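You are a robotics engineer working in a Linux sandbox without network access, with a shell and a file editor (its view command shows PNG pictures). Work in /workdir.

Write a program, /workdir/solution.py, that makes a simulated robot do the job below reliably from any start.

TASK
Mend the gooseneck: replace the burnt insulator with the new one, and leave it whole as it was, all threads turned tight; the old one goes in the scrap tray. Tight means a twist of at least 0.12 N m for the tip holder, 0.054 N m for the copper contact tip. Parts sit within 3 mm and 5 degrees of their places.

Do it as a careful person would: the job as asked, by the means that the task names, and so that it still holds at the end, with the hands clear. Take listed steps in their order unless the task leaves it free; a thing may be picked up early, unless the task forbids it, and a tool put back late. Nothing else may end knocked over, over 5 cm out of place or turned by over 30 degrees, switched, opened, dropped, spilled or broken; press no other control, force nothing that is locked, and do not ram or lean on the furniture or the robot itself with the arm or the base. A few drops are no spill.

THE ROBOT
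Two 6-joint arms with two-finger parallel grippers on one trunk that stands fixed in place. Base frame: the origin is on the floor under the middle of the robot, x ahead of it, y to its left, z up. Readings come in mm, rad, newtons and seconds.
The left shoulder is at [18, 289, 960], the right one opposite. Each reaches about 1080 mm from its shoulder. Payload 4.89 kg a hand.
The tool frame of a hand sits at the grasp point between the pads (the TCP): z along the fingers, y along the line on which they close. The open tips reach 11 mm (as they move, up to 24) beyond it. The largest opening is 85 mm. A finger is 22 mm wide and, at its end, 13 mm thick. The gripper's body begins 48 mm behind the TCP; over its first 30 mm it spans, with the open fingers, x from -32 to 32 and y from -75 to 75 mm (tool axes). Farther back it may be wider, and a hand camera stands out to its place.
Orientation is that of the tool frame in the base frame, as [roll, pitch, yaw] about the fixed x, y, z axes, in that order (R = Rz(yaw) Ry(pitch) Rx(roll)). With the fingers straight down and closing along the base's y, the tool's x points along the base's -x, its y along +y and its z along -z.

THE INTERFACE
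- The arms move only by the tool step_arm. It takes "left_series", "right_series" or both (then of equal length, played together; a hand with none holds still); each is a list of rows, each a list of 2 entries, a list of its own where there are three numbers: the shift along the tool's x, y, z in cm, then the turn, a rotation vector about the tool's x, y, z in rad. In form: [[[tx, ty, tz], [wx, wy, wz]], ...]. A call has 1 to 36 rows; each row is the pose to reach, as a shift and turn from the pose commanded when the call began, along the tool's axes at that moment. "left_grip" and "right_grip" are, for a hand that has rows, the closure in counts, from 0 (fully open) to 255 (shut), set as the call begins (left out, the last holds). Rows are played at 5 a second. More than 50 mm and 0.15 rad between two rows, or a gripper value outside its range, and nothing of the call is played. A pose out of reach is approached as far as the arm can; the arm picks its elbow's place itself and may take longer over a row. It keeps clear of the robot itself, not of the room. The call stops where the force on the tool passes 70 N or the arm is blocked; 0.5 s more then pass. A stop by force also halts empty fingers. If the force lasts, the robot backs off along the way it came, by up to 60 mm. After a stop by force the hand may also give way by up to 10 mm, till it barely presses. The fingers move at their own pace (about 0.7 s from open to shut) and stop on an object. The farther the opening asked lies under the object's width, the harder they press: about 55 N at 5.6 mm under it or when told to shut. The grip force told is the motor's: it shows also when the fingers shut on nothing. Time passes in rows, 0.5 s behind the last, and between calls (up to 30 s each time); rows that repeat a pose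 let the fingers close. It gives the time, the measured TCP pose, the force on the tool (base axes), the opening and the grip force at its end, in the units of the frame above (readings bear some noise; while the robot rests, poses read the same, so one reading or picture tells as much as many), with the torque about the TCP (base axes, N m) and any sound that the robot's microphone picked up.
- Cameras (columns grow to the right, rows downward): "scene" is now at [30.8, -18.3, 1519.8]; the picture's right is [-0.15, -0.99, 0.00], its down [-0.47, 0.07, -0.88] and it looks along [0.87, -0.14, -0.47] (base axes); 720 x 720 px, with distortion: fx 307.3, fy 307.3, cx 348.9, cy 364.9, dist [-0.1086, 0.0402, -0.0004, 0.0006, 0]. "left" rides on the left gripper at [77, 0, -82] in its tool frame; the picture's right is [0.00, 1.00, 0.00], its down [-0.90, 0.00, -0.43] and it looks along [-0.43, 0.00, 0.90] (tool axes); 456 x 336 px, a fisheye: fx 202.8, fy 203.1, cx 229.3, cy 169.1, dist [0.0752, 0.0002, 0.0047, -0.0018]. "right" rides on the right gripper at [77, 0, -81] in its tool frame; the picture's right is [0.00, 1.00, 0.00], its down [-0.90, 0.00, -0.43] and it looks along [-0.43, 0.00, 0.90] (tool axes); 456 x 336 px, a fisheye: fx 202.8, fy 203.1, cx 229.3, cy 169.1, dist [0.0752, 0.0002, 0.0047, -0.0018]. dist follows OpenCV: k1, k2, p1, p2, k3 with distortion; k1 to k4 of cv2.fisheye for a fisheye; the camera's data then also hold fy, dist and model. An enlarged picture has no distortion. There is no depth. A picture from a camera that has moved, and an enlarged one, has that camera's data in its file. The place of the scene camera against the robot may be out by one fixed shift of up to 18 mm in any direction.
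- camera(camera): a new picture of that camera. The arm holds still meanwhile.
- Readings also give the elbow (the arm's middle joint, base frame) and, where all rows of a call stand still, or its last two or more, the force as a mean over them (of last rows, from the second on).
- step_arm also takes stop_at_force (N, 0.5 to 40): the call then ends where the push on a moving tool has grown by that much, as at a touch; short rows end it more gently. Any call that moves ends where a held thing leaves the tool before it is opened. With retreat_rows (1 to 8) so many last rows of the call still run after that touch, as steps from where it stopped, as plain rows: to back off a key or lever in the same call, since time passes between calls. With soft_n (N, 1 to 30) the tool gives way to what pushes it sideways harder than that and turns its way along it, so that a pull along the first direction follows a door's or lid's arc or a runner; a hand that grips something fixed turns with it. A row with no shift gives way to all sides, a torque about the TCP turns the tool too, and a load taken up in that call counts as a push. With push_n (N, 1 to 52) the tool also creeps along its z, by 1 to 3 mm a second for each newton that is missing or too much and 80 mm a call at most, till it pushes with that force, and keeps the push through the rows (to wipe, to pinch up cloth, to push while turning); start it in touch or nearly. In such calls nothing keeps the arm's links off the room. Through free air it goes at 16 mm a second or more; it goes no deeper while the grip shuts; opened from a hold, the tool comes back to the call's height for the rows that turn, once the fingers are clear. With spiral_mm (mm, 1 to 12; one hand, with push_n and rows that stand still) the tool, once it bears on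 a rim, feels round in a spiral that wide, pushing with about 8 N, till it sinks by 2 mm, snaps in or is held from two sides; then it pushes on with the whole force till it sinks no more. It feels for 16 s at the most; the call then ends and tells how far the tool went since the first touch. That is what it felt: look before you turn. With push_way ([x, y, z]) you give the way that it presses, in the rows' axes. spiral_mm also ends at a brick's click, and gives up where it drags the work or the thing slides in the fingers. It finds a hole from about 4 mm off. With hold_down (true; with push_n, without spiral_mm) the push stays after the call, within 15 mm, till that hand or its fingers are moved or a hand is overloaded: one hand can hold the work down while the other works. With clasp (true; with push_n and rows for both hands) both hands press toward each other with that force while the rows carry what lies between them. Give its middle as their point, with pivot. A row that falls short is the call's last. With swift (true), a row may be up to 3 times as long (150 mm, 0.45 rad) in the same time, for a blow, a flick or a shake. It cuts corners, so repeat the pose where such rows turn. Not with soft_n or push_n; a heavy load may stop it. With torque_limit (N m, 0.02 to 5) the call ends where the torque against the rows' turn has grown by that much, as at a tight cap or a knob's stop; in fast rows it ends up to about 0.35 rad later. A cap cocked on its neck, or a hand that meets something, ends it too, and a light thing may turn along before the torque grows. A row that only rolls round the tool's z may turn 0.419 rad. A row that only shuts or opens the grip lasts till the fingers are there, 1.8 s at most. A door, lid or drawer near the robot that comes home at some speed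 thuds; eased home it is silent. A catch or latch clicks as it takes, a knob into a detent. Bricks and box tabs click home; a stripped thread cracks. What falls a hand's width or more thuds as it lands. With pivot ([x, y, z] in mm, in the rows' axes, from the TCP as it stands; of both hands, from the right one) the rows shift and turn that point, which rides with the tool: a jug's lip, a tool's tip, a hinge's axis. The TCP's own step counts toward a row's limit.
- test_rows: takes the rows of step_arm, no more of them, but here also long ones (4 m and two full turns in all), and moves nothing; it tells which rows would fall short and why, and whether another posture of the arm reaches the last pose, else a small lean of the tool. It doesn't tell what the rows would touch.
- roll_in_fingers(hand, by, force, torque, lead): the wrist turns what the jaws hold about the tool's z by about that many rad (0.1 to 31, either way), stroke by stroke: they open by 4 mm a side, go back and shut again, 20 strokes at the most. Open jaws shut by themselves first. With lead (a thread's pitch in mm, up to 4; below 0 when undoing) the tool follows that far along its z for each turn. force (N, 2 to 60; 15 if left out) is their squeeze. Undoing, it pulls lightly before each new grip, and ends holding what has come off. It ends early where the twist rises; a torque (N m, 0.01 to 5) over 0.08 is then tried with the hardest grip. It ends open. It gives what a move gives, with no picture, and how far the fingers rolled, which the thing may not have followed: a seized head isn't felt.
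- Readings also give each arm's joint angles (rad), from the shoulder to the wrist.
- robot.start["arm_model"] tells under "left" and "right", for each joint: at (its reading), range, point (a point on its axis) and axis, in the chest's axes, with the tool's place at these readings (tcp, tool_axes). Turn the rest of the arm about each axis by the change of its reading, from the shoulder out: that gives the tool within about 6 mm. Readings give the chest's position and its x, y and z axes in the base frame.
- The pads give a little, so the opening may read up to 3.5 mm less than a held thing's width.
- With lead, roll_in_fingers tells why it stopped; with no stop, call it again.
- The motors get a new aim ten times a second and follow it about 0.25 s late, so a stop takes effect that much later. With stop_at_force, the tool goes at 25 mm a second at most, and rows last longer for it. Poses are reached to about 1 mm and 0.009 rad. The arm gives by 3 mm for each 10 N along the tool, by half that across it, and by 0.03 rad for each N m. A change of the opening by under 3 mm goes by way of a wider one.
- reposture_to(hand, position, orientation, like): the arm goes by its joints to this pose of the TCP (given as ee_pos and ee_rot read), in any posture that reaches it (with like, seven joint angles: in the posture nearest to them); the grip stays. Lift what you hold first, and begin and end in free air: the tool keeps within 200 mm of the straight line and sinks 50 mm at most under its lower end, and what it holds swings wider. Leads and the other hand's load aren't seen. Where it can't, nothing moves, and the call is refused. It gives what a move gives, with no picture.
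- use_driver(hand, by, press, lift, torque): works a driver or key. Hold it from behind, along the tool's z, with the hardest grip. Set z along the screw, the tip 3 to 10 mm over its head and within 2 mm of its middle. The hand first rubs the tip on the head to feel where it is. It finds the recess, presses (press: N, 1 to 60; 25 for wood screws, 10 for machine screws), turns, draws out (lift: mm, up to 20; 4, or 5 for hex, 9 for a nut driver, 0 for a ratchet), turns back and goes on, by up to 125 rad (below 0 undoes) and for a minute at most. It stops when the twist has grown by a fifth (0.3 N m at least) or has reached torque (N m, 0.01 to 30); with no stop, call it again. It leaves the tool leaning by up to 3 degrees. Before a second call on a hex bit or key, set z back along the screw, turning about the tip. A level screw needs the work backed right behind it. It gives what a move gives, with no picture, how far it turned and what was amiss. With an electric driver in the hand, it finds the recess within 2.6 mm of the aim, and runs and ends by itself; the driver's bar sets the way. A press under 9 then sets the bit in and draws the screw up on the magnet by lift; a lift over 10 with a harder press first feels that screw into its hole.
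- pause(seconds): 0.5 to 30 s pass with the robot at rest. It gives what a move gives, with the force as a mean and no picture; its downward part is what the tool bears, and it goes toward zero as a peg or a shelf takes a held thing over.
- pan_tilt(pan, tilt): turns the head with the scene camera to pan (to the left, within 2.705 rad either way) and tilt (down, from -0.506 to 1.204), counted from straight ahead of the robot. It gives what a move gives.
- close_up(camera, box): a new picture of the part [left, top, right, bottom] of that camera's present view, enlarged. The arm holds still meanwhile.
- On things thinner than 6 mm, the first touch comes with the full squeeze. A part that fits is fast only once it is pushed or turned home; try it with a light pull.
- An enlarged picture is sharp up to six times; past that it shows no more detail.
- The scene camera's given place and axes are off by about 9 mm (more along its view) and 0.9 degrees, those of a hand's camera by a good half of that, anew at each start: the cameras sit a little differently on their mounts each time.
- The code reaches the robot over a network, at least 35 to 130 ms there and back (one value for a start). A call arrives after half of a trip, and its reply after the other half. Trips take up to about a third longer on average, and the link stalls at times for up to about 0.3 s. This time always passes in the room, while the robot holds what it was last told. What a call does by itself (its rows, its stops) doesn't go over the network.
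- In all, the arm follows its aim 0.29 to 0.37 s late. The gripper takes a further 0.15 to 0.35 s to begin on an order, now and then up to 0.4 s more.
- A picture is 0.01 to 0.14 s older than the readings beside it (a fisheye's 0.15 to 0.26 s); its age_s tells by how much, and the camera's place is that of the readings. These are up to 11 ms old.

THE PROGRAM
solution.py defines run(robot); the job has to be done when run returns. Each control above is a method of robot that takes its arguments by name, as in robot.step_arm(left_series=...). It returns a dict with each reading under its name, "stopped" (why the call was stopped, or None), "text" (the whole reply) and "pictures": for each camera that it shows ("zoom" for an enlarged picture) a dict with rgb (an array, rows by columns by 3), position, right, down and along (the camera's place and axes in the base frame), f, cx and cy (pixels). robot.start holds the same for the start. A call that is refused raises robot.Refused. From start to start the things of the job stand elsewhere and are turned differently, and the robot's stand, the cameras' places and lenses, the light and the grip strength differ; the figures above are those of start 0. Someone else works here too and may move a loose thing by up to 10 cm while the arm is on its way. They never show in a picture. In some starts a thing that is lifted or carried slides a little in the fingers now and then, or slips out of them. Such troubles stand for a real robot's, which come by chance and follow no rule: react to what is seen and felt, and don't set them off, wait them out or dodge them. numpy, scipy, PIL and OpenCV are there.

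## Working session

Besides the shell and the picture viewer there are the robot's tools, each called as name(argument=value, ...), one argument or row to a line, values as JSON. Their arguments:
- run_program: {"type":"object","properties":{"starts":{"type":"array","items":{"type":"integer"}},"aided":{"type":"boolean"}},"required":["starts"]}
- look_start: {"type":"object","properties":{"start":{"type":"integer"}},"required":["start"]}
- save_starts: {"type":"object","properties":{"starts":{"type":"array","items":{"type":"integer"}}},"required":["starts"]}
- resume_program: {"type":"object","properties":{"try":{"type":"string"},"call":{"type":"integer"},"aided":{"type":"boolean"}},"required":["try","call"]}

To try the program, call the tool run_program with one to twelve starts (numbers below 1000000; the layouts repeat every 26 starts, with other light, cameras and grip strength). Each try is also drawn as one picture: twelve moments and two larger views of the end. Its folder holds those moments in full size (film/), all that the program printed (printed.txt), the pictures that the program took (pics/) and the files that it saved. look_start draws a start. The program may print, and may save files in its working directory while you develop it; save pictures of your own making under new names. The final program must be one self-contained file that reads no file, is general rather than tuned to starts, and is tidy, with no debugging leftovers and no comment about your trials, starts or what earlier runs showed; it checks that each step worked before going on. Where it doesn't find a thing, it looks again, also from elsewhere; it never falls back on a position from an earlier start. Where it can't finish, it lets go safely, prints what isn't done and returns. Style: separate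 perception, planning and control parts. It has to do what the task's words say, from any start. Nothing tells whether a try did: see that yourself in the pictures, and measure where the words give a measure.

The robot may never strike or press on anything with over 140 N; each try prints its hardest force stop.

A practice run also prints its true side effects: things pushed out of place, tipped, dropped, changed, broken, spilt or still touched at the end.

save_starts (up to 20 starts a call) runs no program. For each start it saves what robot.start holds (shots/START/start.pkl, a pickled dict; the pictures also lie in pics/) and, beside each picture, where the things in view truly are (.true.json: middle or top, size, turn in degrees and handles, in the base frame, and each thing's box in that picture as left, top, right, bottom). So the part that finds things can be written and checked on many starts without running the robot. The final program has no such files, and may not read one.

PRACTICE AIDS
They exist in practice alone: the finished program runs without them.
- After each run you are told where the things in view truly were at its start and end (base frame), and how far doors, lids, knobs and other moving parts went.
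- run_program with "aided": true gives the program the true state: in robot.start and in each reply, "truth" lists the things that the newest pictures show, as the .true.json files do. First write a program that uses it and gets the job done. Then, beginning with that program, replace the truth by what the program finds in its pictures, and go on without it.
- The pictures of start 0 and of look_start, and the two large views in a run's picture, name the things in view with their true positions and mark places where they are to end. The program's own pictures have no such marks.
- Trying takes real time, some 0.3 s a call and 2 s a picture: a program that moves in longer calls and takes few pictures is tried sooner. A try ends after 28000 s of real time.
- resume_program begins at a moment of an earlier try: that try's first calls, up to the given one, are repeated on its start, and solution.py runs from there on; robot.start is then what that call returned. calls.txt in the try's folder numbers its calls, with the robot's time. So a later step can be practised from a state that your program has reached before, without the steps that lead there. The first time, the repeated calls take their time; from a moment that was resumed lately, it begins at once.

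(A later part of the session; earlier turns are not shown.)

```bash
cd /workdir; cat dev/src/5_control.py
```

```text
# ----------------------------------------------------------------------------
# Control
# ----------------------------------------------------------------------------

class Link:
    """The robot and its latest readings."""

    def __init__(self, robot):
        self.robot, self.readings = robot, dict(robot.start)
        self.at_rest = True

    def call(self, name, **arguments):
        try:
            reply = getattr(self.robot, name)(**arguments)
        except self.robot.Refused as refusal:
            raise Trouble(f"the robot refused: {refusal}") from refusal
        self.readings.update(reply)
        self.at_rest = name != "step_arm"
        return reply


class Arm:
    """One arm with its gripper and its camera."""

    STILL = (np.zeros(3), np.zeros(3))

    def __init__(self, link, side, room):
        self.link, self.side, self.load = link, side, None
        start = link.robot.start
        shoulder = start["chest position"] + np.dot(start["arm_model"][side]["point"][0], start["chest axes"])
        self.planner, self.eye = Planner(room, shoulder), Eye(start["pictures"][side], self.tool)
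        self.rest = Stance(shoulder + REST, 0.0)
        self._resync()

    def read(self, name):
        return self.link.readings[f"{self.side}_{name}"]

    @property
    def tool(self):
        return Pose(self.read("ee_pos"), Rotation.from_euler("xyz", self.read("ee_rot")).as_matrix())

    @property
    def opening(self):
        return self.read("opening")

    @property
    def holding(self):
        return self.opening > (0.7 * self.load.width if self.load else 3) and self.read("gripper_force") > 5

    @property
    def carried(self):
        """The pose of the load."""
        return self.tool @ self.load.hold

    def _resync(self):
        """Take the measured pose as the commanded one, as the robot does after a stop."""
        self.commanded, joints = self.tool, self.read("joint angles")
        x, y, z = self.commanded.axes.T
        roughly = self.planner.inward * (joints[0] - joints[6])
        yaw = roughly + wrapped(math.atan2(-y[0], y[1]) - roughly)
        self.aim = Stance(self.commanded.origin, yaw, math.atan2(-x[2], -z[2]))

    def _play(self, rows, end, expected_stop=None, **options):
        """Play rows that lead to the stance `end`; True if they ended early in the expected way."""
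        series = [[(np.asarray(shift) / 10).tolist(), np.asarray(twist).tolist()] for shift, twist in rows]
        reply = self.link.call("step_arm", **{f"{self.side}_series": series}, **options)
        stop, fell_short = reply["stopped"], "out of reach" in reply["text"]
        self.aim, self.commanded = end, end.pose
        if stop or fell_short or "soft_n" in options or "push_n" in options:
            self._resync()
        if self.load and not self.holding:
            raise Trouble("it slipped out of the fingers")
        if stop and (expected_stop is None or expected_stop not in stop):
            raise Trouble(stop)
        if fell_short and not stop and self.aim.effort(end) > 20:
            raise Trouble("the arm fell short of its goal")
        return bool(stop)

    def _follow(self, stances, **options):
        steps = [self.commanded.inverse() @ stance.pose for stance in stances]
        rows = [(step.origin, Rotation.from_matrix(step.axes).as_rotvec()) for step in steps]
        shift, twist = rows[0]
        lead_in = np.linspace(0, 1, math.ceil(np.linalg.norm(twist) / 0.14) + 1)[1:-1]
        rows = [(share * shift, share * twist) for share in lead_in] + rows
        return self._play(rows, stances[-1], "as much as was asked", **options)

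    def move(self, goal, pace=40.0, **options):
        """Go straight to a stance at `pace` mm a row, slowing at the end; True if a touch ended the move."""
        distance, angle = self.aim.gap(goal)
        longest = 1 / max(1, distance / pace, angle / 0.13)
        shares, step = [1.0], min(longest, 3 / max(3, distance))
        while shares[0] - step > 1e-6:
            shares.insert(0, shares[0] - step)
            step = min(longest, 2.2 * step)
        stances = [self.aim.toward(goal, share) for share in shares]
        return any(self._follow(stances[k:k + 22], **options) for k in range(0, len(stances), 22))

    def travel(self, goal, opening=None):
        """Go to a stance round everything that is known, the empty fingers at that opening."""
        if opening is not None and not self.load and abs(opening - self.opening) > 3:
            self.set_fingers(opening)
        for stop in self.planner.route(self.aim, goal, self.opening, self.load):
            self.move(stop, 20 if self.load else 40)

    def settle(self, goal):
        """Take out the last error of position."""
        if self.aim.gap(goal)[1] > 0.01:
            self.move(goal, 6)
        for gain in (1, 0.7, 0.7, 0.7):
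            error = self.tool.origin - goal.position
            if abs(error).max() < 0.6:
                return
            self._follow([self.aim.shifted(-gain * error)])

    def descend(self, goal):
        """Move down into a narrow place, making sure that nothing is met."""
        if self.move(goal, 6, stop_at_force=5):
            raise Trouble("the hand met something on its way down")
        self.settle(goal)

    def touch_down(self, stance, doubt):
        """Lower the hand until it feels the ground that is expected at that stance; False if it does not."""
        return (self.move(stance.shifted(UP * 4), 6, stop_at_force=3)
                or self.move(stance.shifted(-UP * doubt), 1.2, stop_at_force=2.5))

    def press(self, force):
        """Push straight down with that force, feeling round for the way in."""
        way = (self.commanded.axes.T @ -UP).tolist()
        self._play([self.STILL] * 3, self.aim, "", push_n=force, spiral_mm=3, push_way=way)

    def roll(self, angle, rise=0.0, rate=0.41, **options):
        """Turn the upright hand to the left by that angle as it rises; True if a twist ended the move."""
        shares = np.linspace(0, 1, math.ceil(abs(angle) / rate) + 1)[1:]
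        end = Stance(self.aim.position + UP * rise, self.aim.yaw + angle, self.aim.lean)
        return self._play([(-UP * rise * share, -UP * angle * share) for share in shares], end,
                          "the torque grew", **options)

    def twist(self):
        """The mean twist with which the hand turns to the right."""
        return np.mean([self.link.call("pause", seconds=0.5)[f"{self.side}_torque"][2] for _ in range(5)])

    def comes_free(self):
        """Pull lightly at the load; it is left raised a little if it follows."""
        start, height = self.aim, self.tool.origin[2]
        if not self.move(start.shifted(UP * 6), 1.5, stop_at_force=5) and self.tool.origin[2] > height + 4:
            return True
        self.move(start)
        return False

    def set_fingers(self, opening):
        counts = int(np.clip(round((WIDE_OPEN - opening) * 3), 0, 255))
        self._follow([self.aim], **{f"{self.side}_grip": counts})

    def take_hold(self, load):
        self.set_fingers(0 if load.part.entry else load.width - 7)
        if not self.holding or not 0.7 * load.width < self.opening < 1.17 * load.width + 1.5:
            raise Trouble("the fingers did not close on it")
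        self.load = load

    def release(self, play=12.0):
        width, self.load = self.load.width, None
        self.set_fingers(width + play)

    def look(self, points=None):
        """A wide picture, or one enlarged round these points."""
        if not self.link.at_rest:
            self.link.call("pause", seconds=0.5)
        if points is None:
            picture = self.link.call("camera", camera=self.side)["pictures"][self.side]
        else:
            box = self.eye.box_round(points, self.tool)
            picture = self.link.call("close_up", camera=self.side, box=box)["pictures"]["zoom"]
        return View(picture, self.eye, self.tool, self.opening)

    def check_hold(self):
        """See whether the load has slid in the fingers, and allow for it."""
        part, skin = self.load.part, self.carried.to_world(self.load.part.shape.skin)
        view = self.look(np.concatenate([skin, skin - UP * min(part.shape.length / 2, 30)]))
        self.load = replace(self.load, hold=find_in_hand(view, part, self.load.hold))


def surroundings(point, half):
    return point + lattice((-half, half), (-half, half), [0])


class Scout:
    """Moves the cameras about to keep the knowledge of the room true."""

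    SURVEY_PLACES = ((600, -330, 1150), (620, -130, 1130), (560, 40, 1180), (560, -520, 1180), (450, -250, 1280))
    SIDES_AND_LEANS = ((0, 0.6), (1.6, 0.35), (2.6, -0.35), (0, 0.15), (-1.5, 0.35), (-2.6, -0.2))

    def __init__(self, room, right, left):
        self.room, self.right, self.left = room, right, left

    def use(self, arm):
        """Make way for an arm by sending the other one to rest."""
        other = self.left if arm is self.right else self.right
        if other.aim.gap(other.rest)[0] > 20:
            other.travel(other.rest)
        return arm

    def nearer(self, point):
        """The arm that has the shorter way to a point; the right one, which does the fitting, if both are near."""
        return self.right if point[1] < 100 else self.left

    def survey(self):
        """Find the neck, calibrate both cameras on it, and map the bench."""
        wide = self._find_neck(self.use(self.right))
        self._chart(wide)
        views = self._views_of_neck(self.right, 165, self.SIDES_AND_LEANS, wide)
        self._calibrate(views, (10, 10, 15, 0.05))
        self._chart(wide)
        self._feel_bench_height(self.right)
        self._calibrate(views, (3, 3, 0.1, 0.02))
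        views = self._views_of_neck(self.use(self.left), 230, ((0, 0.6), (1.2, 0.35), (-1.2, 0.35)), wide)
        self._calibrate(views, (1e-3, 1e-3, 1e-3, 1e-5))
        self._chart(wide)
        self.find_fixture(self.left, TRAY)

    def _find_neck(self, arm):
        wide = []
        for place in self.SURVEY_PLACES:
            arm.travel(Stance(np.array(place, float), 0.0, 0.1), WIDE_OPEN)
            wide.append(arm.look())
            for spot in blue_spots(wide[-1], wide[:-1]):
                neck = find_neck(arm.look(surroundings(spot, 170)), spot)
                if neck:
                    self.room.set_neck(neck)
                    return wide
        raise Trouble("the neck is not in sight")

    def _chart(self, wide):
        room = self.room
        room.map = BenchMap(wide, room.neck)
        room.leaflet = room.map.leaflet()
        for shape, rough in ((BLOCK, room.map.block()), (TRAY, room.map.tray())):
            if rough:
                room.fixtures[shape] = rough

    def _views_of_neck(self, arm, distance, sides_and_leans, wide):
        """Enlarged views of the neck from several sides; a wide view from each is added to `wide`."""
        views, neck = [], self.room.neck
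        for side, lean in sides_and_leans:
            stance = arm.planner.lookout(neck.origin + 100 * UP, distance, side, lean, size=250)
            if stance:
                arm.travel(stance, WIDE_OPEN)
                views.append(arm.look(neck.to_world(WHOLE_NECK.skin)))
                wide.append(arm.look())
        return views

    def _calibrate(self, views, neck_spread):
        neck = calibrate(views, self.room.neck, neck_spread) if views else None
        if neck is None:
            raise Trouble("the neck's outline does not fit the pictures")
        self.room.set_neck(neck)

    def _feel_bench_height(self, arm):
        """Touch the block's top with shut fingers, as pictures tell heights least well."""
        top = self.find_fixture(arm, BLOCK).to_world(UP * BLOCK.height)
        top[2] = self.room.neck.origin[2] + BLOCK.height
        touching = Stance(top + FINGERTIP * UP, arm.planner.ahead(top))
        arm.travel(touching.shifted(UP * 20), 0)
        if not arm.touch_down(touching.shifted(UP * 3), 10):
            raise Trouble("the block was not felt")
        self.room.set_neck(self.room.neck.shifted(UP * (arm.tool.origin - touching.position)[2]))
        arm.move(touching.shifted(UP * HOVER))

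    def find_fixture(self, arm, shape):
        """Look where the block or the tray is now."""
        guess = self.room.fixtures.get(shape)
        if guess is None:
            raise Trouble("the block or the scrap tray is not in sight")
        for distance, doubt, side in ((120, 40, 0.0), (250, 120, 0.0), (250, 120, 1.6)):
            stance = arm.planner.lookout(guess.origin, distance, side, size=90)
            if stance:
                arm.travel(stance)
                view = arm.look(surroundings(guess.origin, shape.half.max() + doubt))
                pose = find_fixture([view], shape, guess, doubt)
                if pose:
                    self.room.fixtures[shape] = pose
                    return pose
        raise Trouble("the block or the scrap tray is not where it was")

    def see(self, arm, part, doubt):
        """Look from where the hand is, at a part that should be near its known place."""
        guess = self.room.places[part]
        skin = guess.to_world(part.shape.skin)
        view = arm.look(np.concatenate([skin + corner for corner in surroundings(0, doubt)]))
        pose, fit = find_near([view], part, guess, doubt)
        if fit < SEEN * (1 if pose.axis[2] > 0.99 else 0.75):
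            raise Trouble("it is not where it was")
        self.room.places[part] = pose
        return pose

    def see_on_neck(self, part, from_here=False):
        """Whether the part is on the neck, seen from up to three sides; notes how high it sits."""
        arm, seat, views = self.use(self.right), self.room.seat(part), []
        room_above = part.mouth - part.seat + 3
        skin = seat.to_world(part.shape.skin)
        for side in ([None] if from_here else []) + [0.0, 1.2, -1.2]:
            if side is not None:
                top = seat.origin + UP * part.shape.length
                stance = arm.planner.lookout(top, 75, side, 0.42, size=100, opening=50)
                if stance is None:
                    continue
                arm.travel(stance, 50)
            views.append(arm.look(np.concatenate([skin, skin + UP * min(room_above, 35)])))
            pose, fit = find_on_axis(views, part, seat, room_above)
            rise = self.room.rise(part, pose)
            seated = rise < 2 and pose.axis[2] > math.cos(0.07)
            if fit > SEEN + 0.05 and (seated or len(views) > 1):
                self.room.places[part] = self.room.seat(part, 0.0 if seated else max(rise, 0.1))
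                return True
        return False

    def search(self, part):
        """Look for a part, first where it was last known and then farther and from other sides."""
        room = self.room
        last = room.places.pop(part, None) or room.map.white_spot() or room.neck
        was_over_neck = apart(last.origin, room.neck.origin) < 70 and room.rise(part, last) > -10
        for count, (spot, side) in enumerate(room.search_spots(last.origin)):
            if was_over_neck and count in (0, 4, 16) and self.see_on_neck(part):
                return
            ground = room.open_ground(part, spot + lattice(span(104, 2), span(104, 2), [0]))
            arm = self.nearer(spot)
            stance = arm.planner.lookout(spot, 230, side, size=130) if len(ground) > 1000 else None
            if stance:
                self.use(arm).travel(stance, WIDE_OPEN)
                pose, fit = self._likeliest([arm.look(surroundings(spot, 125))], part, ground, (0, 90, 180))
                if fit > SEEN * 0.75 and self._confirm(arm, part, pose.to_world(part.shape.middle)):
                    return
        raise Lost(f"the {part.name} is nowhere to be seen")

    def _likeliest(self, views, part, ground, tilts):
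        """The best pose for the part over these ground points that has its colour too, and how well it fits."""
        guesses = candidates(views, part, ground, np.radians(tilts))
        for view in views:
            bench = self.room.map.cells[self.room.map.elbow_room > 8]
            wood = view.colours(bench[view.sees(bench)] if view.sees(bench).sum() > 20 else ground)
            guesses = [pose for pose in guesses if has_tint(view, part, pose, np.median(wood, 0))]
        return best_fit(views, part, guesses)

    def _confirm(self, arm, part, middle):
        """Take a close look from two sides at something that may be the part."""
        views, size = [], part.shape.length / 2 + 20
        for side in (-0.9, 0.9, 2.4, -2.4):
            stance = len(views) < 2 and arm.planner.lookout(middle, 80 + size, side, 0.15, size=size, opening=60)
            if stance and (not views or arm.aim.effort(stance) > 60):
                arm.travel(stance, 60)
                views.append(arm.look(surroundings(middle, size + 20)))
        if not views:
            return False
        ground = self.room.open_ground(part, middle + lattice(span(18, 2), span(18, 2), [0]))
        rises = (0, 7, 14, -TIP_SHANK) if part is TIP else (0, 7, 14)
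        ground = np.concatenate([ground + UP * rise for rise in rises])
        pose, fit = self._likeliest(views, part, ground, (0, 20, 70, 90, 110, 180))
        if fit < SEEN or np.mean([view.weakest_side(part.shape, pose) for view in views]) < SEEN / 2:
            return False
        self.room.places[part] = pose
        return True
```

```bash
cd /workdir; cat dev/src/2_things.py; grep -n "where it was" dev/src/*
```

```text
# ----------------------------------------------------------------------------
# The things of the job
# ----------------------------------------------------------------------------

@dataclass(frozen=True, eq=False)
class Part:
    """A part of the neck.  Its heights count from the bench, along the neck's axis."""

    name: str
    shape: Turned
    seat: float             # height of its foot when it is in place
    mouth: float            # height that its foot has to clear to come off
    tint: tuple             # lowest and highest (brightness, red, blue), against the bench
    grip: float = 1.4       # how far above its foot the fingertips stay when it stands
    waist: float = 0.0      # how far from its foot the fingertips take it when it lies
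    lean: float = 0.0       # best lean of the hand that holds it upright
    entry: float = 0.0      # how far above its seat its thread or its tight fit begins
    tight: float = 0.0      # least twist of its thread, if it has one
    flats: float = 0.0      # how its spanner flats are turned on the untouched neck
    two_way: bool = False   # whether it is the same either way up

    @property
    def width(self):
        return 2 * self.shape.radius


def ring(name, diameter, length, seat, mouth, tint):
    radius, bore, chamfer = diameter / 2, 7.0, 0.25
    rims = [(z, r) for z in (chamfer, length - chamfer) for r in (radius - chamfer, bore + chamfer / 2)]
    shape = Turned([(0, radius), (length, radius)], rims, bore)
    return Part(name, shape, seat, mouth, tint, waist=length / 2 - 2, two_way=True)


STUD_TOP = 164.5
PITCH = 1.25        # of both threads
COPPER = ((-1.3, 0.1, -9), (9, 0.6, -0.05))

BURNT = ring("burnt insulator", 28, 14, 118, STUD_TOP, ((-9, 0.0, -0.3), (-0.2, 0.25, 0.03)))
NEW = ring("new insulator", 28, 14, 118, STUD_TOP, ((0.0, -0.3, 0.02), (9, 0.0, 0.35)))
SEAL = ring("green ring", 20, 8, 132, STUD_TOP, ((-9, -9, -9), (9, -0.4, -0.05)))
SLEEVE = ring("steel sleeve", 20, 16, 140, STUD_TOP, ((-9, -0.25, -0.12), (9, 0.09, 0.3)))
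DIFFUSER = ring("gas diffuser", 20, 14, 166, 188, ((-0.5, 0.06, 0.0), (9, 0.45, 9)))
HOLDER = Part(
    "tip holder",
    Turned([(0, 6.4), (10, 6.4), (32, 6.4)], [(0, 4), (10, 6.4), (31.8, 6.3), (31.8, 4.5)], 4.3, (0, 10, 16.7)),
    seat=156, mouth=STUD_TOP, tint=((-9, -0.1, -9), (9, 0.35, -0.16)), waist=22.5, entry=5, tight=0.12,
    flats=math.pi / 6)
TIP = Part(
    "contact tip",
    Turned([(0, 3.8), (7, 3.8), (7, 5.5), (17, 5.5), (26, 5.5), (33, 4.2), (37, 2.8)],
           [(0, 3.5), (17, 5.5), (37, 2.6), (37, 0.65)], 0, (7, 17, 11.8)),
    seat=181, mouth=188, tint=COPPER, grip=8.8, waist=15, entry=5, tight=0.054)
NOZZLE = Part(
    "gas nozzle",
    Turned([(0, 13.5), (68, 13.5), (88, 10)], [(0, 13.4), (88, 10), (88, 7.2)], 7.2),
    seat=132, mouth=218, tint=COPPER, grip=35, waist=38, lean=0.35, entry=11.5)

OVER_INSULATOR = (SEAL, SLEEVE, HOLDER, DIFFUSER, TIP, NOZZLE)

# The neck's frame lies on the bench under its upright end; x runs towards its clamp.
PLATE = Slab(149.6, 89.7, 6.2, (55, 0),
             [circle(5.7, 12.4, (55 + x, y)) for x in (-61.8, 61.8) for y in (-32.8, 32.8)])
PLATE_TOP = 8.0
WHOLE_NECK = Stack((PLATE, 0), (NOZZLE.shape, NOZZLE.seat))
BARE_NECK = np.concatenate([
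    PLATE.skin,
    *(filled_box((50 + x, y - 5, 13), (60 + x, y + 5, 13), 5) for x in (-62, 62) for y in (-33, 33)),
    filled_box((44, -28, 10), (112, 22, 42), 9),
    filled_box((48, -28, 50), (96, 22, 76), 9),
    *(circle(16, 0)[0][::5] + point for point in line((60, 0, 46), (0, 0, 108), 6)[0]),
    *(circle(14, z)[0][::4] for z in (106, 112, 118)),
    *(circle(6, z)[0][::4] for z in np.linspace(124, STUD_TOP, 8))])

BLOCK_HOLES = ((22, 0), (-22, 0))
BLOCK = Slab(80, 36, 12, marks=[circle(4.7, 12, hole) for hole in BLOCK_HOLES])
TIP_SHANK = 7.0     # how deep the contact tip stands in a hole
TRAY = Slab(128, 98, 30, hollow=True)
TRAY_FLOOR = 4.0
BENCH_EDGE = Slab(0, 800, 0)
# The leaflet's frame lies in the middle of its lower edge; it leans back along x.
LEAFLET = lattice(np.linspace(0, 1, 26), span(230, 11.5)) @ [(193, 0, 265), (0, 1, 0)] - (6, 0, 0)

FINGERTIP = 24.2    # how far the nearly shut fingers reach beyond the tool's origin
PAD = 11.0          # half the width of a finger
FINGERTIP_CORNERS = ((PAD, 0, FINGERTIP), (-PAD, 0, FINGERTIP))
WIDE_OPEN = 85.0
CAMERA = (77, 0, -82)


def finger_boxes(opening):
    """Corners of the boxes that hold the pads, links and palm on the +y side of the tool."""
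    half = opening / 2
    return np.array([((-PAD, half, -14), (PAD, half + 13, FINGERTIP)),
                     ((-14, half, -30), (14, half + 24, -4)),
                     ((-20, min(half, 16), -48), (20, min(half + 45, 75), -26)),
                     ((-32, 0, -78), (16, 75, -48))])


BODY_BOXES = np.array([((-32, 0, -78), (32, 75, -48)),       # the knuckles
                       ((-42, 0, -105), (42, 46, -78)),      # the gripper's body
                       ((-55, 0, -200), (50, 50, -105)),     # the flange
                       ((32, 0, -115), (100, 22, -64))])     # the camera


dev/src/5_control.py:282:        raise Trouble("the block or the scrap tray is not where it was")
dev/src/5_control.py:291:            raise Trouble("it is not where it was")
dev/src/5_control.py:317:        """Look for a part, first where it was last known and then farther and from other sides."""
```

```bash
cd /workdir; python - <<'E'
import glob, os
from PIL import Image, ImageDraw
for s in (109,110):
    fs=sorted(glob.glob(f'runs/023_start{s}/pics/*.png'))
    fs=[f for f in fs if 100<=int(os.path.basename(f)[:3])<=260][:20]
    W=Image.new('RGB',(5*300,4*300))
    for i,f in enumerate(fs):
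        im=Image.open(f).convert('RGB'); im.thumbnail((300,300)); ImageDraw.Draw(im).text((4,4),os.path.basename(f),fill=(255,255,0))
        W.paste(im,(i%5*300,i//5*300))
    W.save(f'/tmp/tip{s}.png')
E
```

```text
(no output)
```

View /tmp/tip109.png

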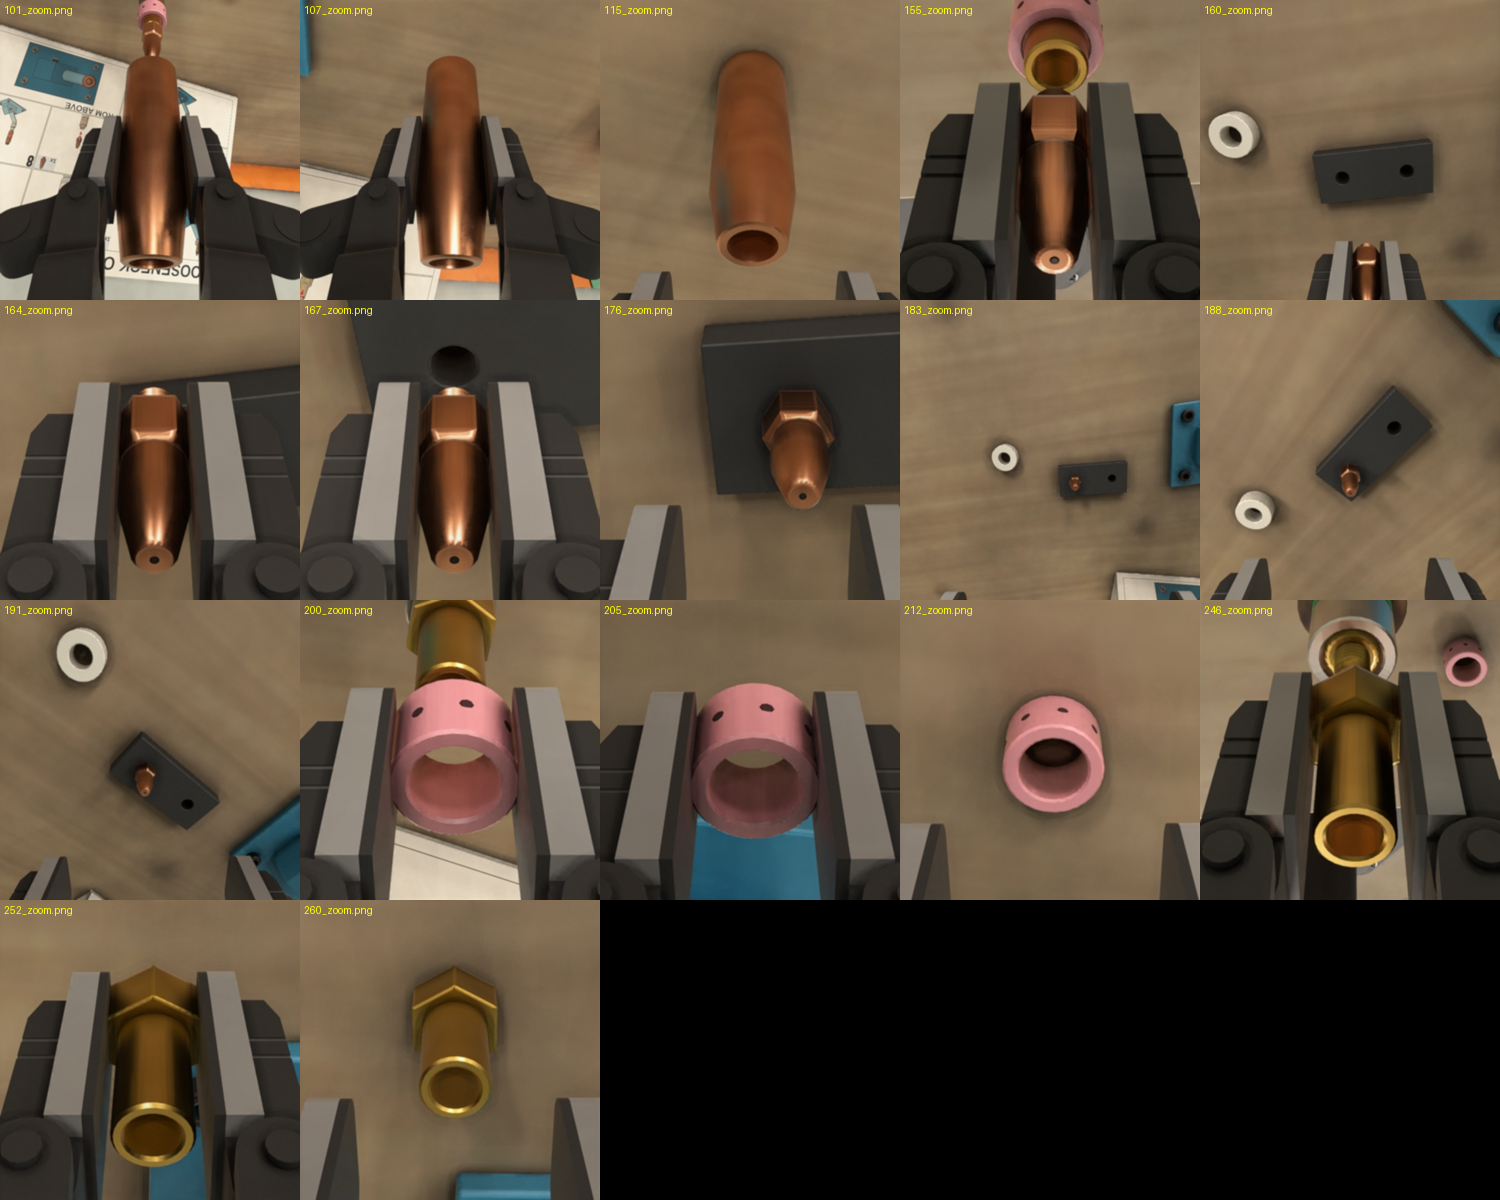

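View /tmp/tip110.png

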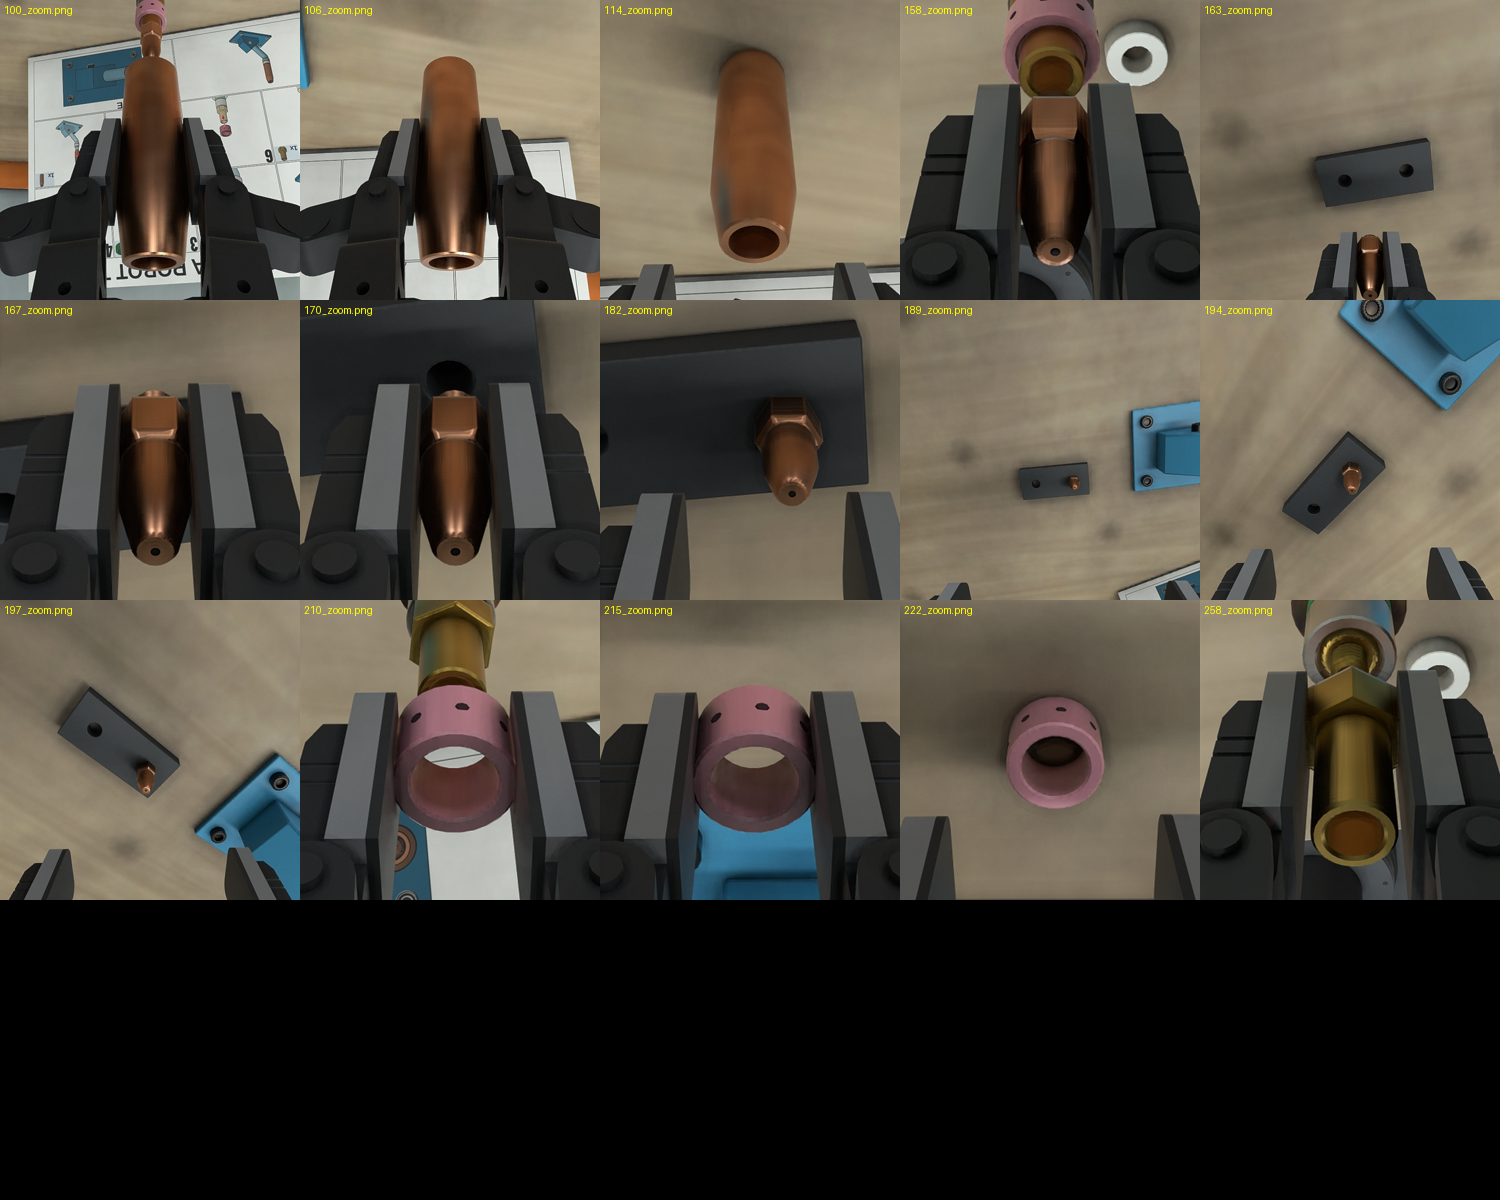

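```bash
cd /workdir; cat dev/src/3_perception.py
```

```text
# ----------------------------------------------------------------------------
# Perception
# ----------------------------------------------------------------------------

SEEN = 0.4      # share of an outline that has to lie on edges for a thing to count as seen
SEAT_SPREAD = (4, 4, 8, 0.01, 0.01, 0.01)   # how far a camera may sit from where it is told


def told_frame(picture):
    return Pose(picture["position"], np.array([picture[key] for key in ("right", "down", "along")], float).T)


def tone(colours, wood):
    """Brightness, redness and blueness of colours against that of the bench."""
    ratio = np.log((colours + 4) / (wood + 4))
    return np.stack([ratio.mean(-1), ratio[..., 0] - ratio[..., 1], ratio[..., 2] - ratio[..., 1]], -1)


class Lens:
    """Maps points of a camera's frame to pixels, and pixels to rays."""

    def __init__(self, picture):
        self.size = np.array(picture["rgb"].shape[1::-1])
        self.focal = np.array([picture["f"], picture.get("fy", picture["f"])])
        self.centre = np.array([picture["cx"], picture["cy"]]) - 0.5
        self.bend = [*picture["dist"][::-1], 1] if picture.get("model") == "fisheye" else None

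    def _radius(self, angle):
        return np.tan(angle) if self.bend is None else angle * np.polyval(self.bend, angle ** 2)

    def project(self, local):
        aside = np.hypot(local[..., :1], local[..., 1:2]) + 1e-9
        angle = np.minimum(np.arctan2(aside, local[..., 2:]), 1.5)
        return local[..., :2] / aside * self._radius(angle) * self.focal + self.centre

    def ray(self, pixel):
        flat, angles = (pixel - self.centre) / self.focal, np.linspace(0, 1.5, 300)
        angle = np.interp(np.linalg.norm(flat), self._radius(angles), angles)
        return np.append(unit(flat) * math.sin(angle), math.cos(angle))


class Eye:
    """A hand camera, with what has been learnt of how it truly sits on the hand."""

    def __init__(self, picture, tool):
        self.lens, self.told = Lens(picture), tool.inverse() @ told_frame(picture)
        self.error = np.zeros(6)

    def corrected(self, told):
        return told @ Pose(self.error[:3], turn(self.error[3:]))

    def frame(self, tool):
        return self.corrected(tool @ self.told)

    def box_round(self, points, tool):
        """The square of the wide picture that holds these points."""
        pixels = self.lens.project(self.frame(tool).to_local(points))
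        low, high = pixels.min(0), pixels.max(0)
        half = np.clip((high - low).max() / 2 + 8, 38, self.lens.size.min() / 2)
        centre = np.clip((low + high) / 2, half, self.lens.size - half)
        return [int(value) for value in (*(centre - half), *(centre + half))]


class View:
    """One picture of a hand camera."""

    DIRECTIONS = 12

    def __init__(self, picture, eye, tool, opening):
        self.eye, self.tool, self.opening = eye, tool, opening
        self.lens, self.told = Lens(picture), told_frame(picture)
        self.rgb = cv2.GaussianBlur(np.float32(picture["rgb"]), (0, 0), 1.0)

    @property
    def camera(self):
        return self.eye.corrected(self.told)

    def project(self, points):
        return self.lens.project(self.camera.to_local(points))

    def grain(self, point):
        """The size of a pixel at a point, in mm."""
        return self.camera.to_local(point)[2] / self.lens.focal[0]

    def cell(self, pixels):
        whole = np.clip(np.rint(pixels), 0, self.lens.size - 1).astype(int)
        return whole[..., 1], whole[..., 0]

    def colours(self, points):
        return self.rgb[self.cell(self.project(points))]

    def sees(self, points):
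        """Which points are in the picture and not behind the hand."""
        pixels, eye = self.project(points), self.tool.to_local(self.camera.origin)
        boxes = finger_boxes(self.opening)
        way = (self.tool.to_local(points) - eye)[..., None, None, :] + 1e-9
        cuts = (np.concatenate([boxes, boxes * (1, -1, 1)]) - eye) / way
        enter, leave = cuts.min(-2).max(-1), cuts.max(-2).min(-1)
        hidden = ((enter < leave) & (enter > 0) & (enter < 0.97)).any(-1)
        framed = ((pixels > 1) & (pixels < self.lens.size - 2)).all(-1)
        return framed & ~hidden & (unit(self.camera.to_local(points))[..., 2] > 0.52)

    @cached_property
    def _nearest_edges(self):
        """For each direction and pixel, where the nearest sharp edge of that direction is."""
        light = cv2.GaussianBlur(self.rgb.mean(2), (0, 0), 4)[..., None] + 25
        dx, dy = (cv2.Sobel(self.rgb, cv2.CV_32F, *order, scale=1 / 8) / light for order in ((1, 0), (0, 1)))
        xx, yy, xy = (dx * dx).sum(2), (dy * dy).sum(2), (dx * dy).sum(2)
        strength = np.sqrt((xx + yy + np.hypot(xx - yy, 2 * xy)) / 2)
        angle = np.arctan2(2 * xy, xx - yy) / 2
        (rows, cols), nx, ny = np.indices(strength.shape, np.float32), np.cos(angle), np.sin(angle)
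        ahead, behind, far_ahead, far_behind = (
            cv2.remap(strength, cols + k * nx, rows + k * ny, cv2.INTER_LINEAR) for k in (1, -1, 3, -3))
        floor = max(0.016, 3 * np.percentile(strength, 25))
        sharp = (strength - (far_ahead + far_behind) / 2 > floor) | (strength > 6 * floor)
        ridge = sharp & (strength > ahead) & (strength >= behind)
        offset = (ahead - behind) / (2 * (2 * strength - ahead - behind) + 1e-9)
        exact = np.dstack([cols + offset * nx, rows + offset * ny])
        nearest = np.full((self.DIRECTIONS, *exact.shape), -1e4, np.float32)
        for k in range(self.DIRECTIONS):
            edge = ridge & (abs(np.sin(angle - k * math.pi / self.DIRECTIONS)) < 0.33)
            if edge.any():
                labels = cv2.distanceTransformWithLabels(np.uint8(~edge), cv2.DIST_L2, 3,
                                                         labelType=cv2.DIST_LABEL_PIXEL)[1]
                nearest[k] = exact[edge][labels - 1]
        return nearest

    def to_edges(self, pixels, normals):
        """The steps from pixels to the nearest edges that face like `normals`."""
        direction = np.rint(np.arctan2(normals[:, 1], normals[:, 0]) * self.DIRECTIONS / math.pi).astype(int)
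        return self._nearest_edges[(direction % self.DIRECTIONS, *self.cell(pixels))] - pixels

    def outline(self, shape, pose):
        """The shape's own points on the edges that show, with their pixels and normals."""
        points, tangents = shape.edges(pose.to_local(self.camera.origin))
        shown = self.sees(pose.to_world(points))
        points, tangents = points[shown], tangents[shown]
        pixels = self.project(pose.to_world(points))
        along = self.project(pose.to_world(points + 0.01 * tangents)) - pixels
        return points, pixels, unit(along[:, ::-1] * (1, -1))

    def _closeness(self, pixels, normals, reach):
        """From 1 for pixels on an edge to 0 for those out of reach of any."""
        return np.clip(1 - (self.to_edges(pixels, normals) ** 2).sum(-1) / max(2.0, reach) ** 2, 0, 1)

    def agreement(self, shape, pose, shifts=np.zeros((1, 3)), reach=0.6):
        """For each shift of the pose, the share of the outline that lies within reach of edges."""
        points, _, normals = self.outline(shape, pose)
        if len(points) < 20:
            return np.zeros(len(shifts))
        every, grain = len(points) * len(shifts) // 600_000 + 1, self.grain(pose.to_world(shape.middle))
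        pixels = self.project(pose.to_world(points[::every]) + shifts[:, None])
        return self._closeness(pixels, normals[::every], reach / grain).mean(1)

    def weakest_side(self, shape, pose):
        """The agreement of that side of the outline which fits worst; one stray edge cannot raise it."""
        _, pixels, normals = self.outline(shape, pose)
        if len(pixels) < 20:
            return 0.0
        closeness = self._closeness(pixels, normals, 0.6 / self.grain(pose.to_world(shape.middle)))
        ways = np.linalg.svd(pixels - pixels.mean(0), full_matrices=False)[0].T
        return min(closeness[way >= np.percentile(way, 62)].mean() for way in (*ways, *-ways))


def agreement(views, shape, pose, *scanned):
    return np.mean([view.agreement(shape, pose, *scanned) for view in views], 0)


def refine(views, shape, place, start, spread, expected=None):
    """Fit the numbers that `place` turns into the shape's pose, to the edges of the views."""
    numbers, spread = np.array(start, float), np.array(spread, float)
    expected = numbers.copy() if expected is None else expected
    for reach in (2.0, 1.4, 1.0, 0.8, 0.6, 0.6):
        pose, matrix, pull = place(numbers), np.eye(len(spread)), (expected - numbers) / spread
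        for view, (points, pixels, normals) in [(view, view.outline(shape, pose)) for view in views]:
            moved = [view.project(place(numbers + nudge).to_world(points)) for nudge in np.diag(spread * 1e-3)]
            slopes = ((moved - pixels) * normals).sum(-1) * 1e3
            steps, grain = view.to_edges(pixels, normals), view.grain(place(numbers).to_world(shape.middle))
            weights = np.clip(1 - (steps ** 2).sum(1) / (reach * max(4.0, 1.3 / grain)) ** 2, 0, 1) ** 2
            weights /= 25 * max(0.5, 0.3 / grain) ** 2      # neighbouring points err together
            matrix += slopes * weights @ slopes.T
            pull += slopes @ (weights * (steps * normals).sum(1))
        numbers += spread * np.linalg.solve(matrix, pull)
    place(numbers)
    return numbers


def adjust(views, shape, pose, spread, axes=np.eye(3)):
    """The pose, shifted along and turned about `axes` by about `spread`, to fit the edges."""
    def place(numbers):
        return pose.turned(axes @ numbers[3:], pose.to_world(shape.middle)).shifted(axes @ numbers[:3])
    return place(refine(views, shape, place, np.zeros(6), spread))


def scan(views, shape, guesses, shifts, reach):
    """The best fitting of all guessed poses under all shifts."""
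    poses = [guess.spun(spin) for guess in guesses for spin in shape.spins]
    scores = np.array([agreement(views, shape, pose, shifts, reach) for pose in poses])
    pose, shift = np.unravel_index(scores.argmax(), scores.shape)
    return poses[pose].shifted(shifts[shift])


def blue_rays(view):
    """The directions in which a wide picture shows blue patches, the largest first."""
    shade = tone(view.rgb, np.median(view.rgb[view.rgb.max(2) > 20], 0))
    _, _, stats, centres = cv2.connectedComponentsWithStats(np.uint8((shade[..., 1] < -0.3) & (shade[..., 2] > 0.1)))
    areas = stats[:, cv2.CC_STAT_AREA]
    return [view.camera.axes @ view.lens.ray(centres[k]) for k in np.argsort(-areas)[:5] if k and areas[k] > 150]


def blue_spots(view, others):
    """Places where the view and another one both show something blue."""
    for other in others:
        for first, second in itertools.product(blue_rays(view), blue_rays(other)):
            baseline = other.camera.origin - view.camera.origin
            depths = np.linalg.lstsq(np.c_[first, -second], baseline, rcond=None)[0]
            miss = np.linalg.norm(np.c_[first, -second] @ depths - baseline)
            if miss < 25 and 150 < depths[0] < 900:
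                yield view.camera.origin + depths[0] * first


def neck_fit(views, neck):
    """How well the neck fits: the lesser fit of its two ends, as the plate alone is alike either way round."""
    return min(agreement(views, PLATE, neck)[0], agreement(views, NOZZLE.shape, neck.shifted(UP * NOZZLE.seat))[0])


def find_neck(view, spot):
    """The rough pose of the neck whose blue foot is at this spot, if it is there."""
    middle, poses = PLATE.middle + 15 * UP, []
    guesses = [Pose.upright(spot - turn(UP * yaw) @ middle, yaw) for yaw in np.arange(0, math.tau, 0.1)]
    rough = scan([view], WHOLE_NECK, guesses, lattice(span(30, 5), span(30, 5), span(20, 20)), 7)
    for half_turn in (0, math.pi):
        guesses = [rough.turned(UP * (half_turn + yaw), rough.to_world(middle)) for yaw in span(0.09, 0.03)]
        pose = scan([view], WHOLE_NECK, guesses, lattice(span(14, 2), span(14, 2), span(20, 5)), 3)
        poses.append(adjust([view], WHOLE_NECK, pose, (5, 5, 10, 0.01, 0.01, 0.05)))
    pose = max(poses, key=lambda pose: neck_fit([view], pose))
    return Pose.upright(pose.origin, pose.yaw) if neck_fit([view], pose) > SEEN * 0.7 else None


def calibrate(views, neck, neck_spread):
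    """Learn how the views' camera sits, along with the neck's pose; None if they do not fit."""
    eye, marks = views[0].eye, WHOLE_NECK.skin[::20]
    expected, spread = np.r_[neck.origin, neck.yaw, np.zeros(6)], np.r_[neck_spread, SEAT_SPREAD]

    def place(numbers):
        eye.error = numbers[4:]
        return Pose.upright(numbers[:3], numbers[3])

    def apparent(view):
        shifts = lattice(span(24, 2), span(24, 2), span(16, 8)) @ view.camera.axes.T
        pose = scan([view], WHOLE_NECK, [neck], shifts, 3.5)
        return view.project(adjust([view], WHOLE_NECK, pose, (5, 5, 5, 0.02, 0.02, 0.02)).to_world(marks))

    def misfit(numbers):
        points = place(numbers).to_world(marks)
        errors = [(view.project(points) - pixels).ravel() / 4 for view, pixels in zip(views, seen)]
        return np.concatenate([*errors, (numbers - expected) / spread])

    seen = [apparent(view) for view in views]
    numbers = least_squares(misfit, expected, x_scale=spread, loss="soft_l1").x
    for _ in range(2):
        numbers = refine(views, WHOLE_NECK, place, numbers, spread, expected)
    neck = place(numbers)
    return neck if neck_fit(views, neck) > SEEN else None


class BenchMap:
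    """The bench round the neck as from above, merged from wide pictures."""

    CELL = 4.0

    def __init__(self, views, neck):
        rows, cols = span(400, self.CELL), span(600, self.CELL)
        self.cells = (neck.origin + lattice(rows, cols, [0])).reshape(len(rows), len(cols), 3)
        round_neck, tones = apart(self.cells, neck.origin) < 220, []
        for view in views:
            colours, shown = view.colours(self.cells), view.sees(self.cells)
            if (shown & round_neck).sum() > 3000:
                shade = tone(colours, np.median(colours[shown & round_neck], 0))
                tones.append(np.ma.array(shade, mask=np.repeat(~shown[..., None], 3, 2)))
        merged = np.ma.median(np.ma.stack(tones), 0)
        self.bright, self.red, self.blue = np.moveaxis(np.float32(merged.filled(0)), 2, 0)
        self.known = ~np.ma.getmaskarray(merged)[..., 0]
        edges = [Pose.upright(neck.origin, yaw) for yaw in span(0.4, 0.02)]
        edge = scan(views[:2], BENCH_EDGE, edges, lattice(np.arange(-390, -90, 2), [0], [0]), 8)
        self.inland = edge.to_local(self.cells)[..., 0]
        self.plain = (abs(self.red) < 0.2) & (abs(self.blue - self.red) < 0.22) & (self.bright > -0.5)
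        free = cv2.medianBlur(np.uint8(self.plain & self.known & (self.inland > 0)), 3)
        self.elbow_room = cv2.distanceTransform(np.pad(free, 1), cv2.DIST_L2, 5)[1:-1, 1:-1] * self.CELL

    def index(self, points):
        whole = np.rint((points - self.cells[0, 0])[..., :2] / self.CELL).astype(int)
        return tuple(np.moveaxis(np.clip(whole, 0, np.array(self.known.shape) - 1), -1, 0))

    def _patch(self, mask, half, yaws, open_behind=False):
        """The pose of a rectangle that the mask fills, with plain bench round it; None if there is none."""
        side = span(np.hypot(*half) + 20, self.CELL)
        mask, best, pose = np.float32(mask & self.known & (self.inland > 0)), 0.25, None
        for yaw in yaws:
            local = (lattice(side, side, [0]) @ turn(UP * yaw)).reshape(len(side), -1, 3)
            beyond = (abs(local[..., :2]) - half).max(-1)
            inside, rim = beyond < 0, (beyond > 4) & (beyond < 18) & ~(open_behind & (local[..., 0] > 0))
            filled, clear = (cv2.filter2D(image, -1, kernel / kernel.sum(), borderType=cv2.BORDER_CONSTANT)
                             for image, kernel in ((mask, inside), (self.plain * (1 - mask), rim)))
            score = filled * clear
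            if score.max() > best:
                best, pose = score.max(), Pose.upright(self.cells.reshape(-1, 3)[score.argmax()], yaw)
        return pose

    def block(self):
        return self._patch((self.bright < -0.45) & (abs(self.red) < 0.3), BLOCK.half + 4, span(math.pi / 2, 0.1))

    def tray(self):
        return self._patch(self.red > 0.35, (75, 75), [0])

    def leaflet(self):
        pose = self._patch(self._white(), (16, 230), span(0.7, 0.02), open_behind=True)
        return pose and pose @ Pose((-16, 0, 0))

    def white_spot(self):
        return self._patch(self._white(), (14, 14), [0])

    def _white(self):
        return (self.blue - self.red > 0.08) & (self.bright > -0.1) & (self.red > -0.3)


def find_fixture(views, shape, guess, distance):
    """The pose of a flat thing on the bench within some distance of a guess, or None."""
    side = span(distance, 4)
    pose = scan(views, shape, [guess.spun(yaw) for yaw in span(math.pi / 2, 0.06)], lattice(side, side, [0]), 6)
    pose = adjust(views, shape, pose, (3, 3, 0.2, 1e-4, 1e-4, 0.05))
    return pose if agreement(views, shape, pose)[0] > SEEN * 0.75 else None


def resting_poses(part, tilts):
    """The part at these tilts from upright, its middle over the origin and its lowest point level with it."""
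    for tilt in tilts:
        count = max(24, part.shape.length // 2) if math.sin(tilt) > 0.5 else 8 if math.sin(tilt) > 0.01 else 1
        for heading in np.arange(count) * math.tau / count:
            axes = turn(UP * heading) @ turn((0, tilt, 0))
            if not part.two_way or axes[2, 2] + 1e-3 * math.sin(heading + 0.01) > 0:
                middle, lowest = axes @ part.shape.middle, (part.shape.skin @ axes.T)[:, 2].min()
                yield Pose((-middle[0], -middle[1], -lowest), axes)


def candidates(views, part, ground, tilts):
    """Rough poses in which the part may rest on some of the ground points, the likeliest first."""
    ground, found = ground[views[0].sees(ground + UP * part.shape.radius)], []
    if len(ground) == 0:
        return []
    centre = ground.mean(0)
    for rest in resting_poses(part, tilts):
        scores = agreement(views, part.shape, rest.shifted(centre), ground - centre, 2.5)
        for _ in range(2):
            found.append((scores.max(), rest.shifted(ground[scores.argmax()])))
            scores[apart(ground, ground[scores.argmax()]) < part.width] = 0
    return [pose for _, pose in sorted(found, key=lambda entry: -entry[0])]


def has_tint(view, part, pose, wood):
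    """Whether the picture has the part's colour where the part would be."""
    points = pose.to_world(part.shape.middle + 0.8 * (part.shape.skin - part.shape.middle))
    points = points[view.sees(points)]
    if len(points) < 10:
        return False
    shade = tone(view.colours(points), wood)
    tint = (np.percentile(shade[:, 0], 70), *np.median(shade[:, 1:], 0))
    return bool(np.all(np.greater(tint, part.tint[0]) & np.less(tint, part.tint[1])))


def find_near(views, part, guess, distance):
    """The pose of a resting part within some distance of a guess, and how well it fits."""
    side, flat = span(distance, 0.8), abs(guess.axis[2]) > 0.999
    swings = [0.0] if flat else span(0.11, 2.4 / part.shape.length)
    guesses = [guess.turned(UP * swing, guess.to_world(part.shape.middle)) for swing in swings]
    pose = scan(views, part.shape, guesses, lattice(side, side, [0]), 1.2)
    height, tilt = 3.0 if len(views) > 1 else 0.2, 1e-4 if flat else 0.1
    for _ in range(1 if flat else 2):
        pose = adjust(views, part.shape, pose, (2, 2, height, tilt, tilt, 0.2))
    if not flat and abs(pose.axis[2]) > 0.995:
        level = turn(np.cross(pose.axis, UP * np.sign(pose.axis[2]))) @ pose.axes
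        return find_near(views, part, Pose(pose.origin, level), 2)
    return pose, agreement(views, part.shape, pose)[0]


def best_fit(views, part, guesses):
    """The best pose that any of the first few guesses leads to, and how well it fits."""
    fits = [find_near(views, part, guess, 2.5) for guess in guesses[:6]]
    return max(fits, key=lambda fit: fit[1], default=(None, 0.0))


def find_on_axis(views, part, low, rise):
    """The part's pose when it sits up to `rise` above the pose `low`, and how well it fits there."""
    shifts, tilt = lattice(span(0.7, 0.7), span(0.7, 0.7), np.arange(-3, rise, 0.8)), part.shape.length / 950
    guesses = [low.turned(vector, low.origin) for vector in lattice(span(tilt, 0.03), span(tilt, 0.03), [0])]
    pose = scan(views, part.shape, guesses, shifts, 1.0)
    pose = adjust(views, part.shape, pose, (0.4, 0.4, 2, tilt / 6, tilt / 6, 0.2))
    return pose, agreement(views, part.shape, pose)[0]


def find_in_hand(view, part, hold):
    """The part's pose in the tool frame: `hold`, unless it is plainly seen to have slid or tipped."""
    shape, tool, expected = part.shape, view.tool, view.tool @ hold
    slides = np.arange(-min(shape.length, 35), shape.length / 4, 0.7)[:, None] * UP

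    def fitted(tilt, shifts):
        guess = expected.turned(tilt * tool.axes[:, 1], tool.to_world(UP * (FINGERTIP - 2)))
        found = scan([view], shape, [guess], shifts @ turn(tilt * tool.axes[:, 1]).T, 1.0)
        found = adjust([view], shape, found, (0.5, 0.5, 2, 0.01, 0.05, 0.2), tool.axes)
        return found, view.agreement(shape, found)[0]

    pose, fit = fitted(0.0, np.zeros((1, 3)))
    for tilts in ([0.0], span(0.37, 0.12)):
        other, other_fit = max((fitted(tilt, slides) for tilt in tilts), key=lambda found: found[1])
        if other_fit > fit + 0.1:
            pose, fit = other, other_fit
        if fit > 1.5 * SEEN:
            break
    moved = np.linalg.norm(pose.origin - expected.origin) > 2 or pose.axis @ expected.axis < math.cos(0.06)
    return tool.inverse() @ pose if moved and fit > SEEN else hold
```

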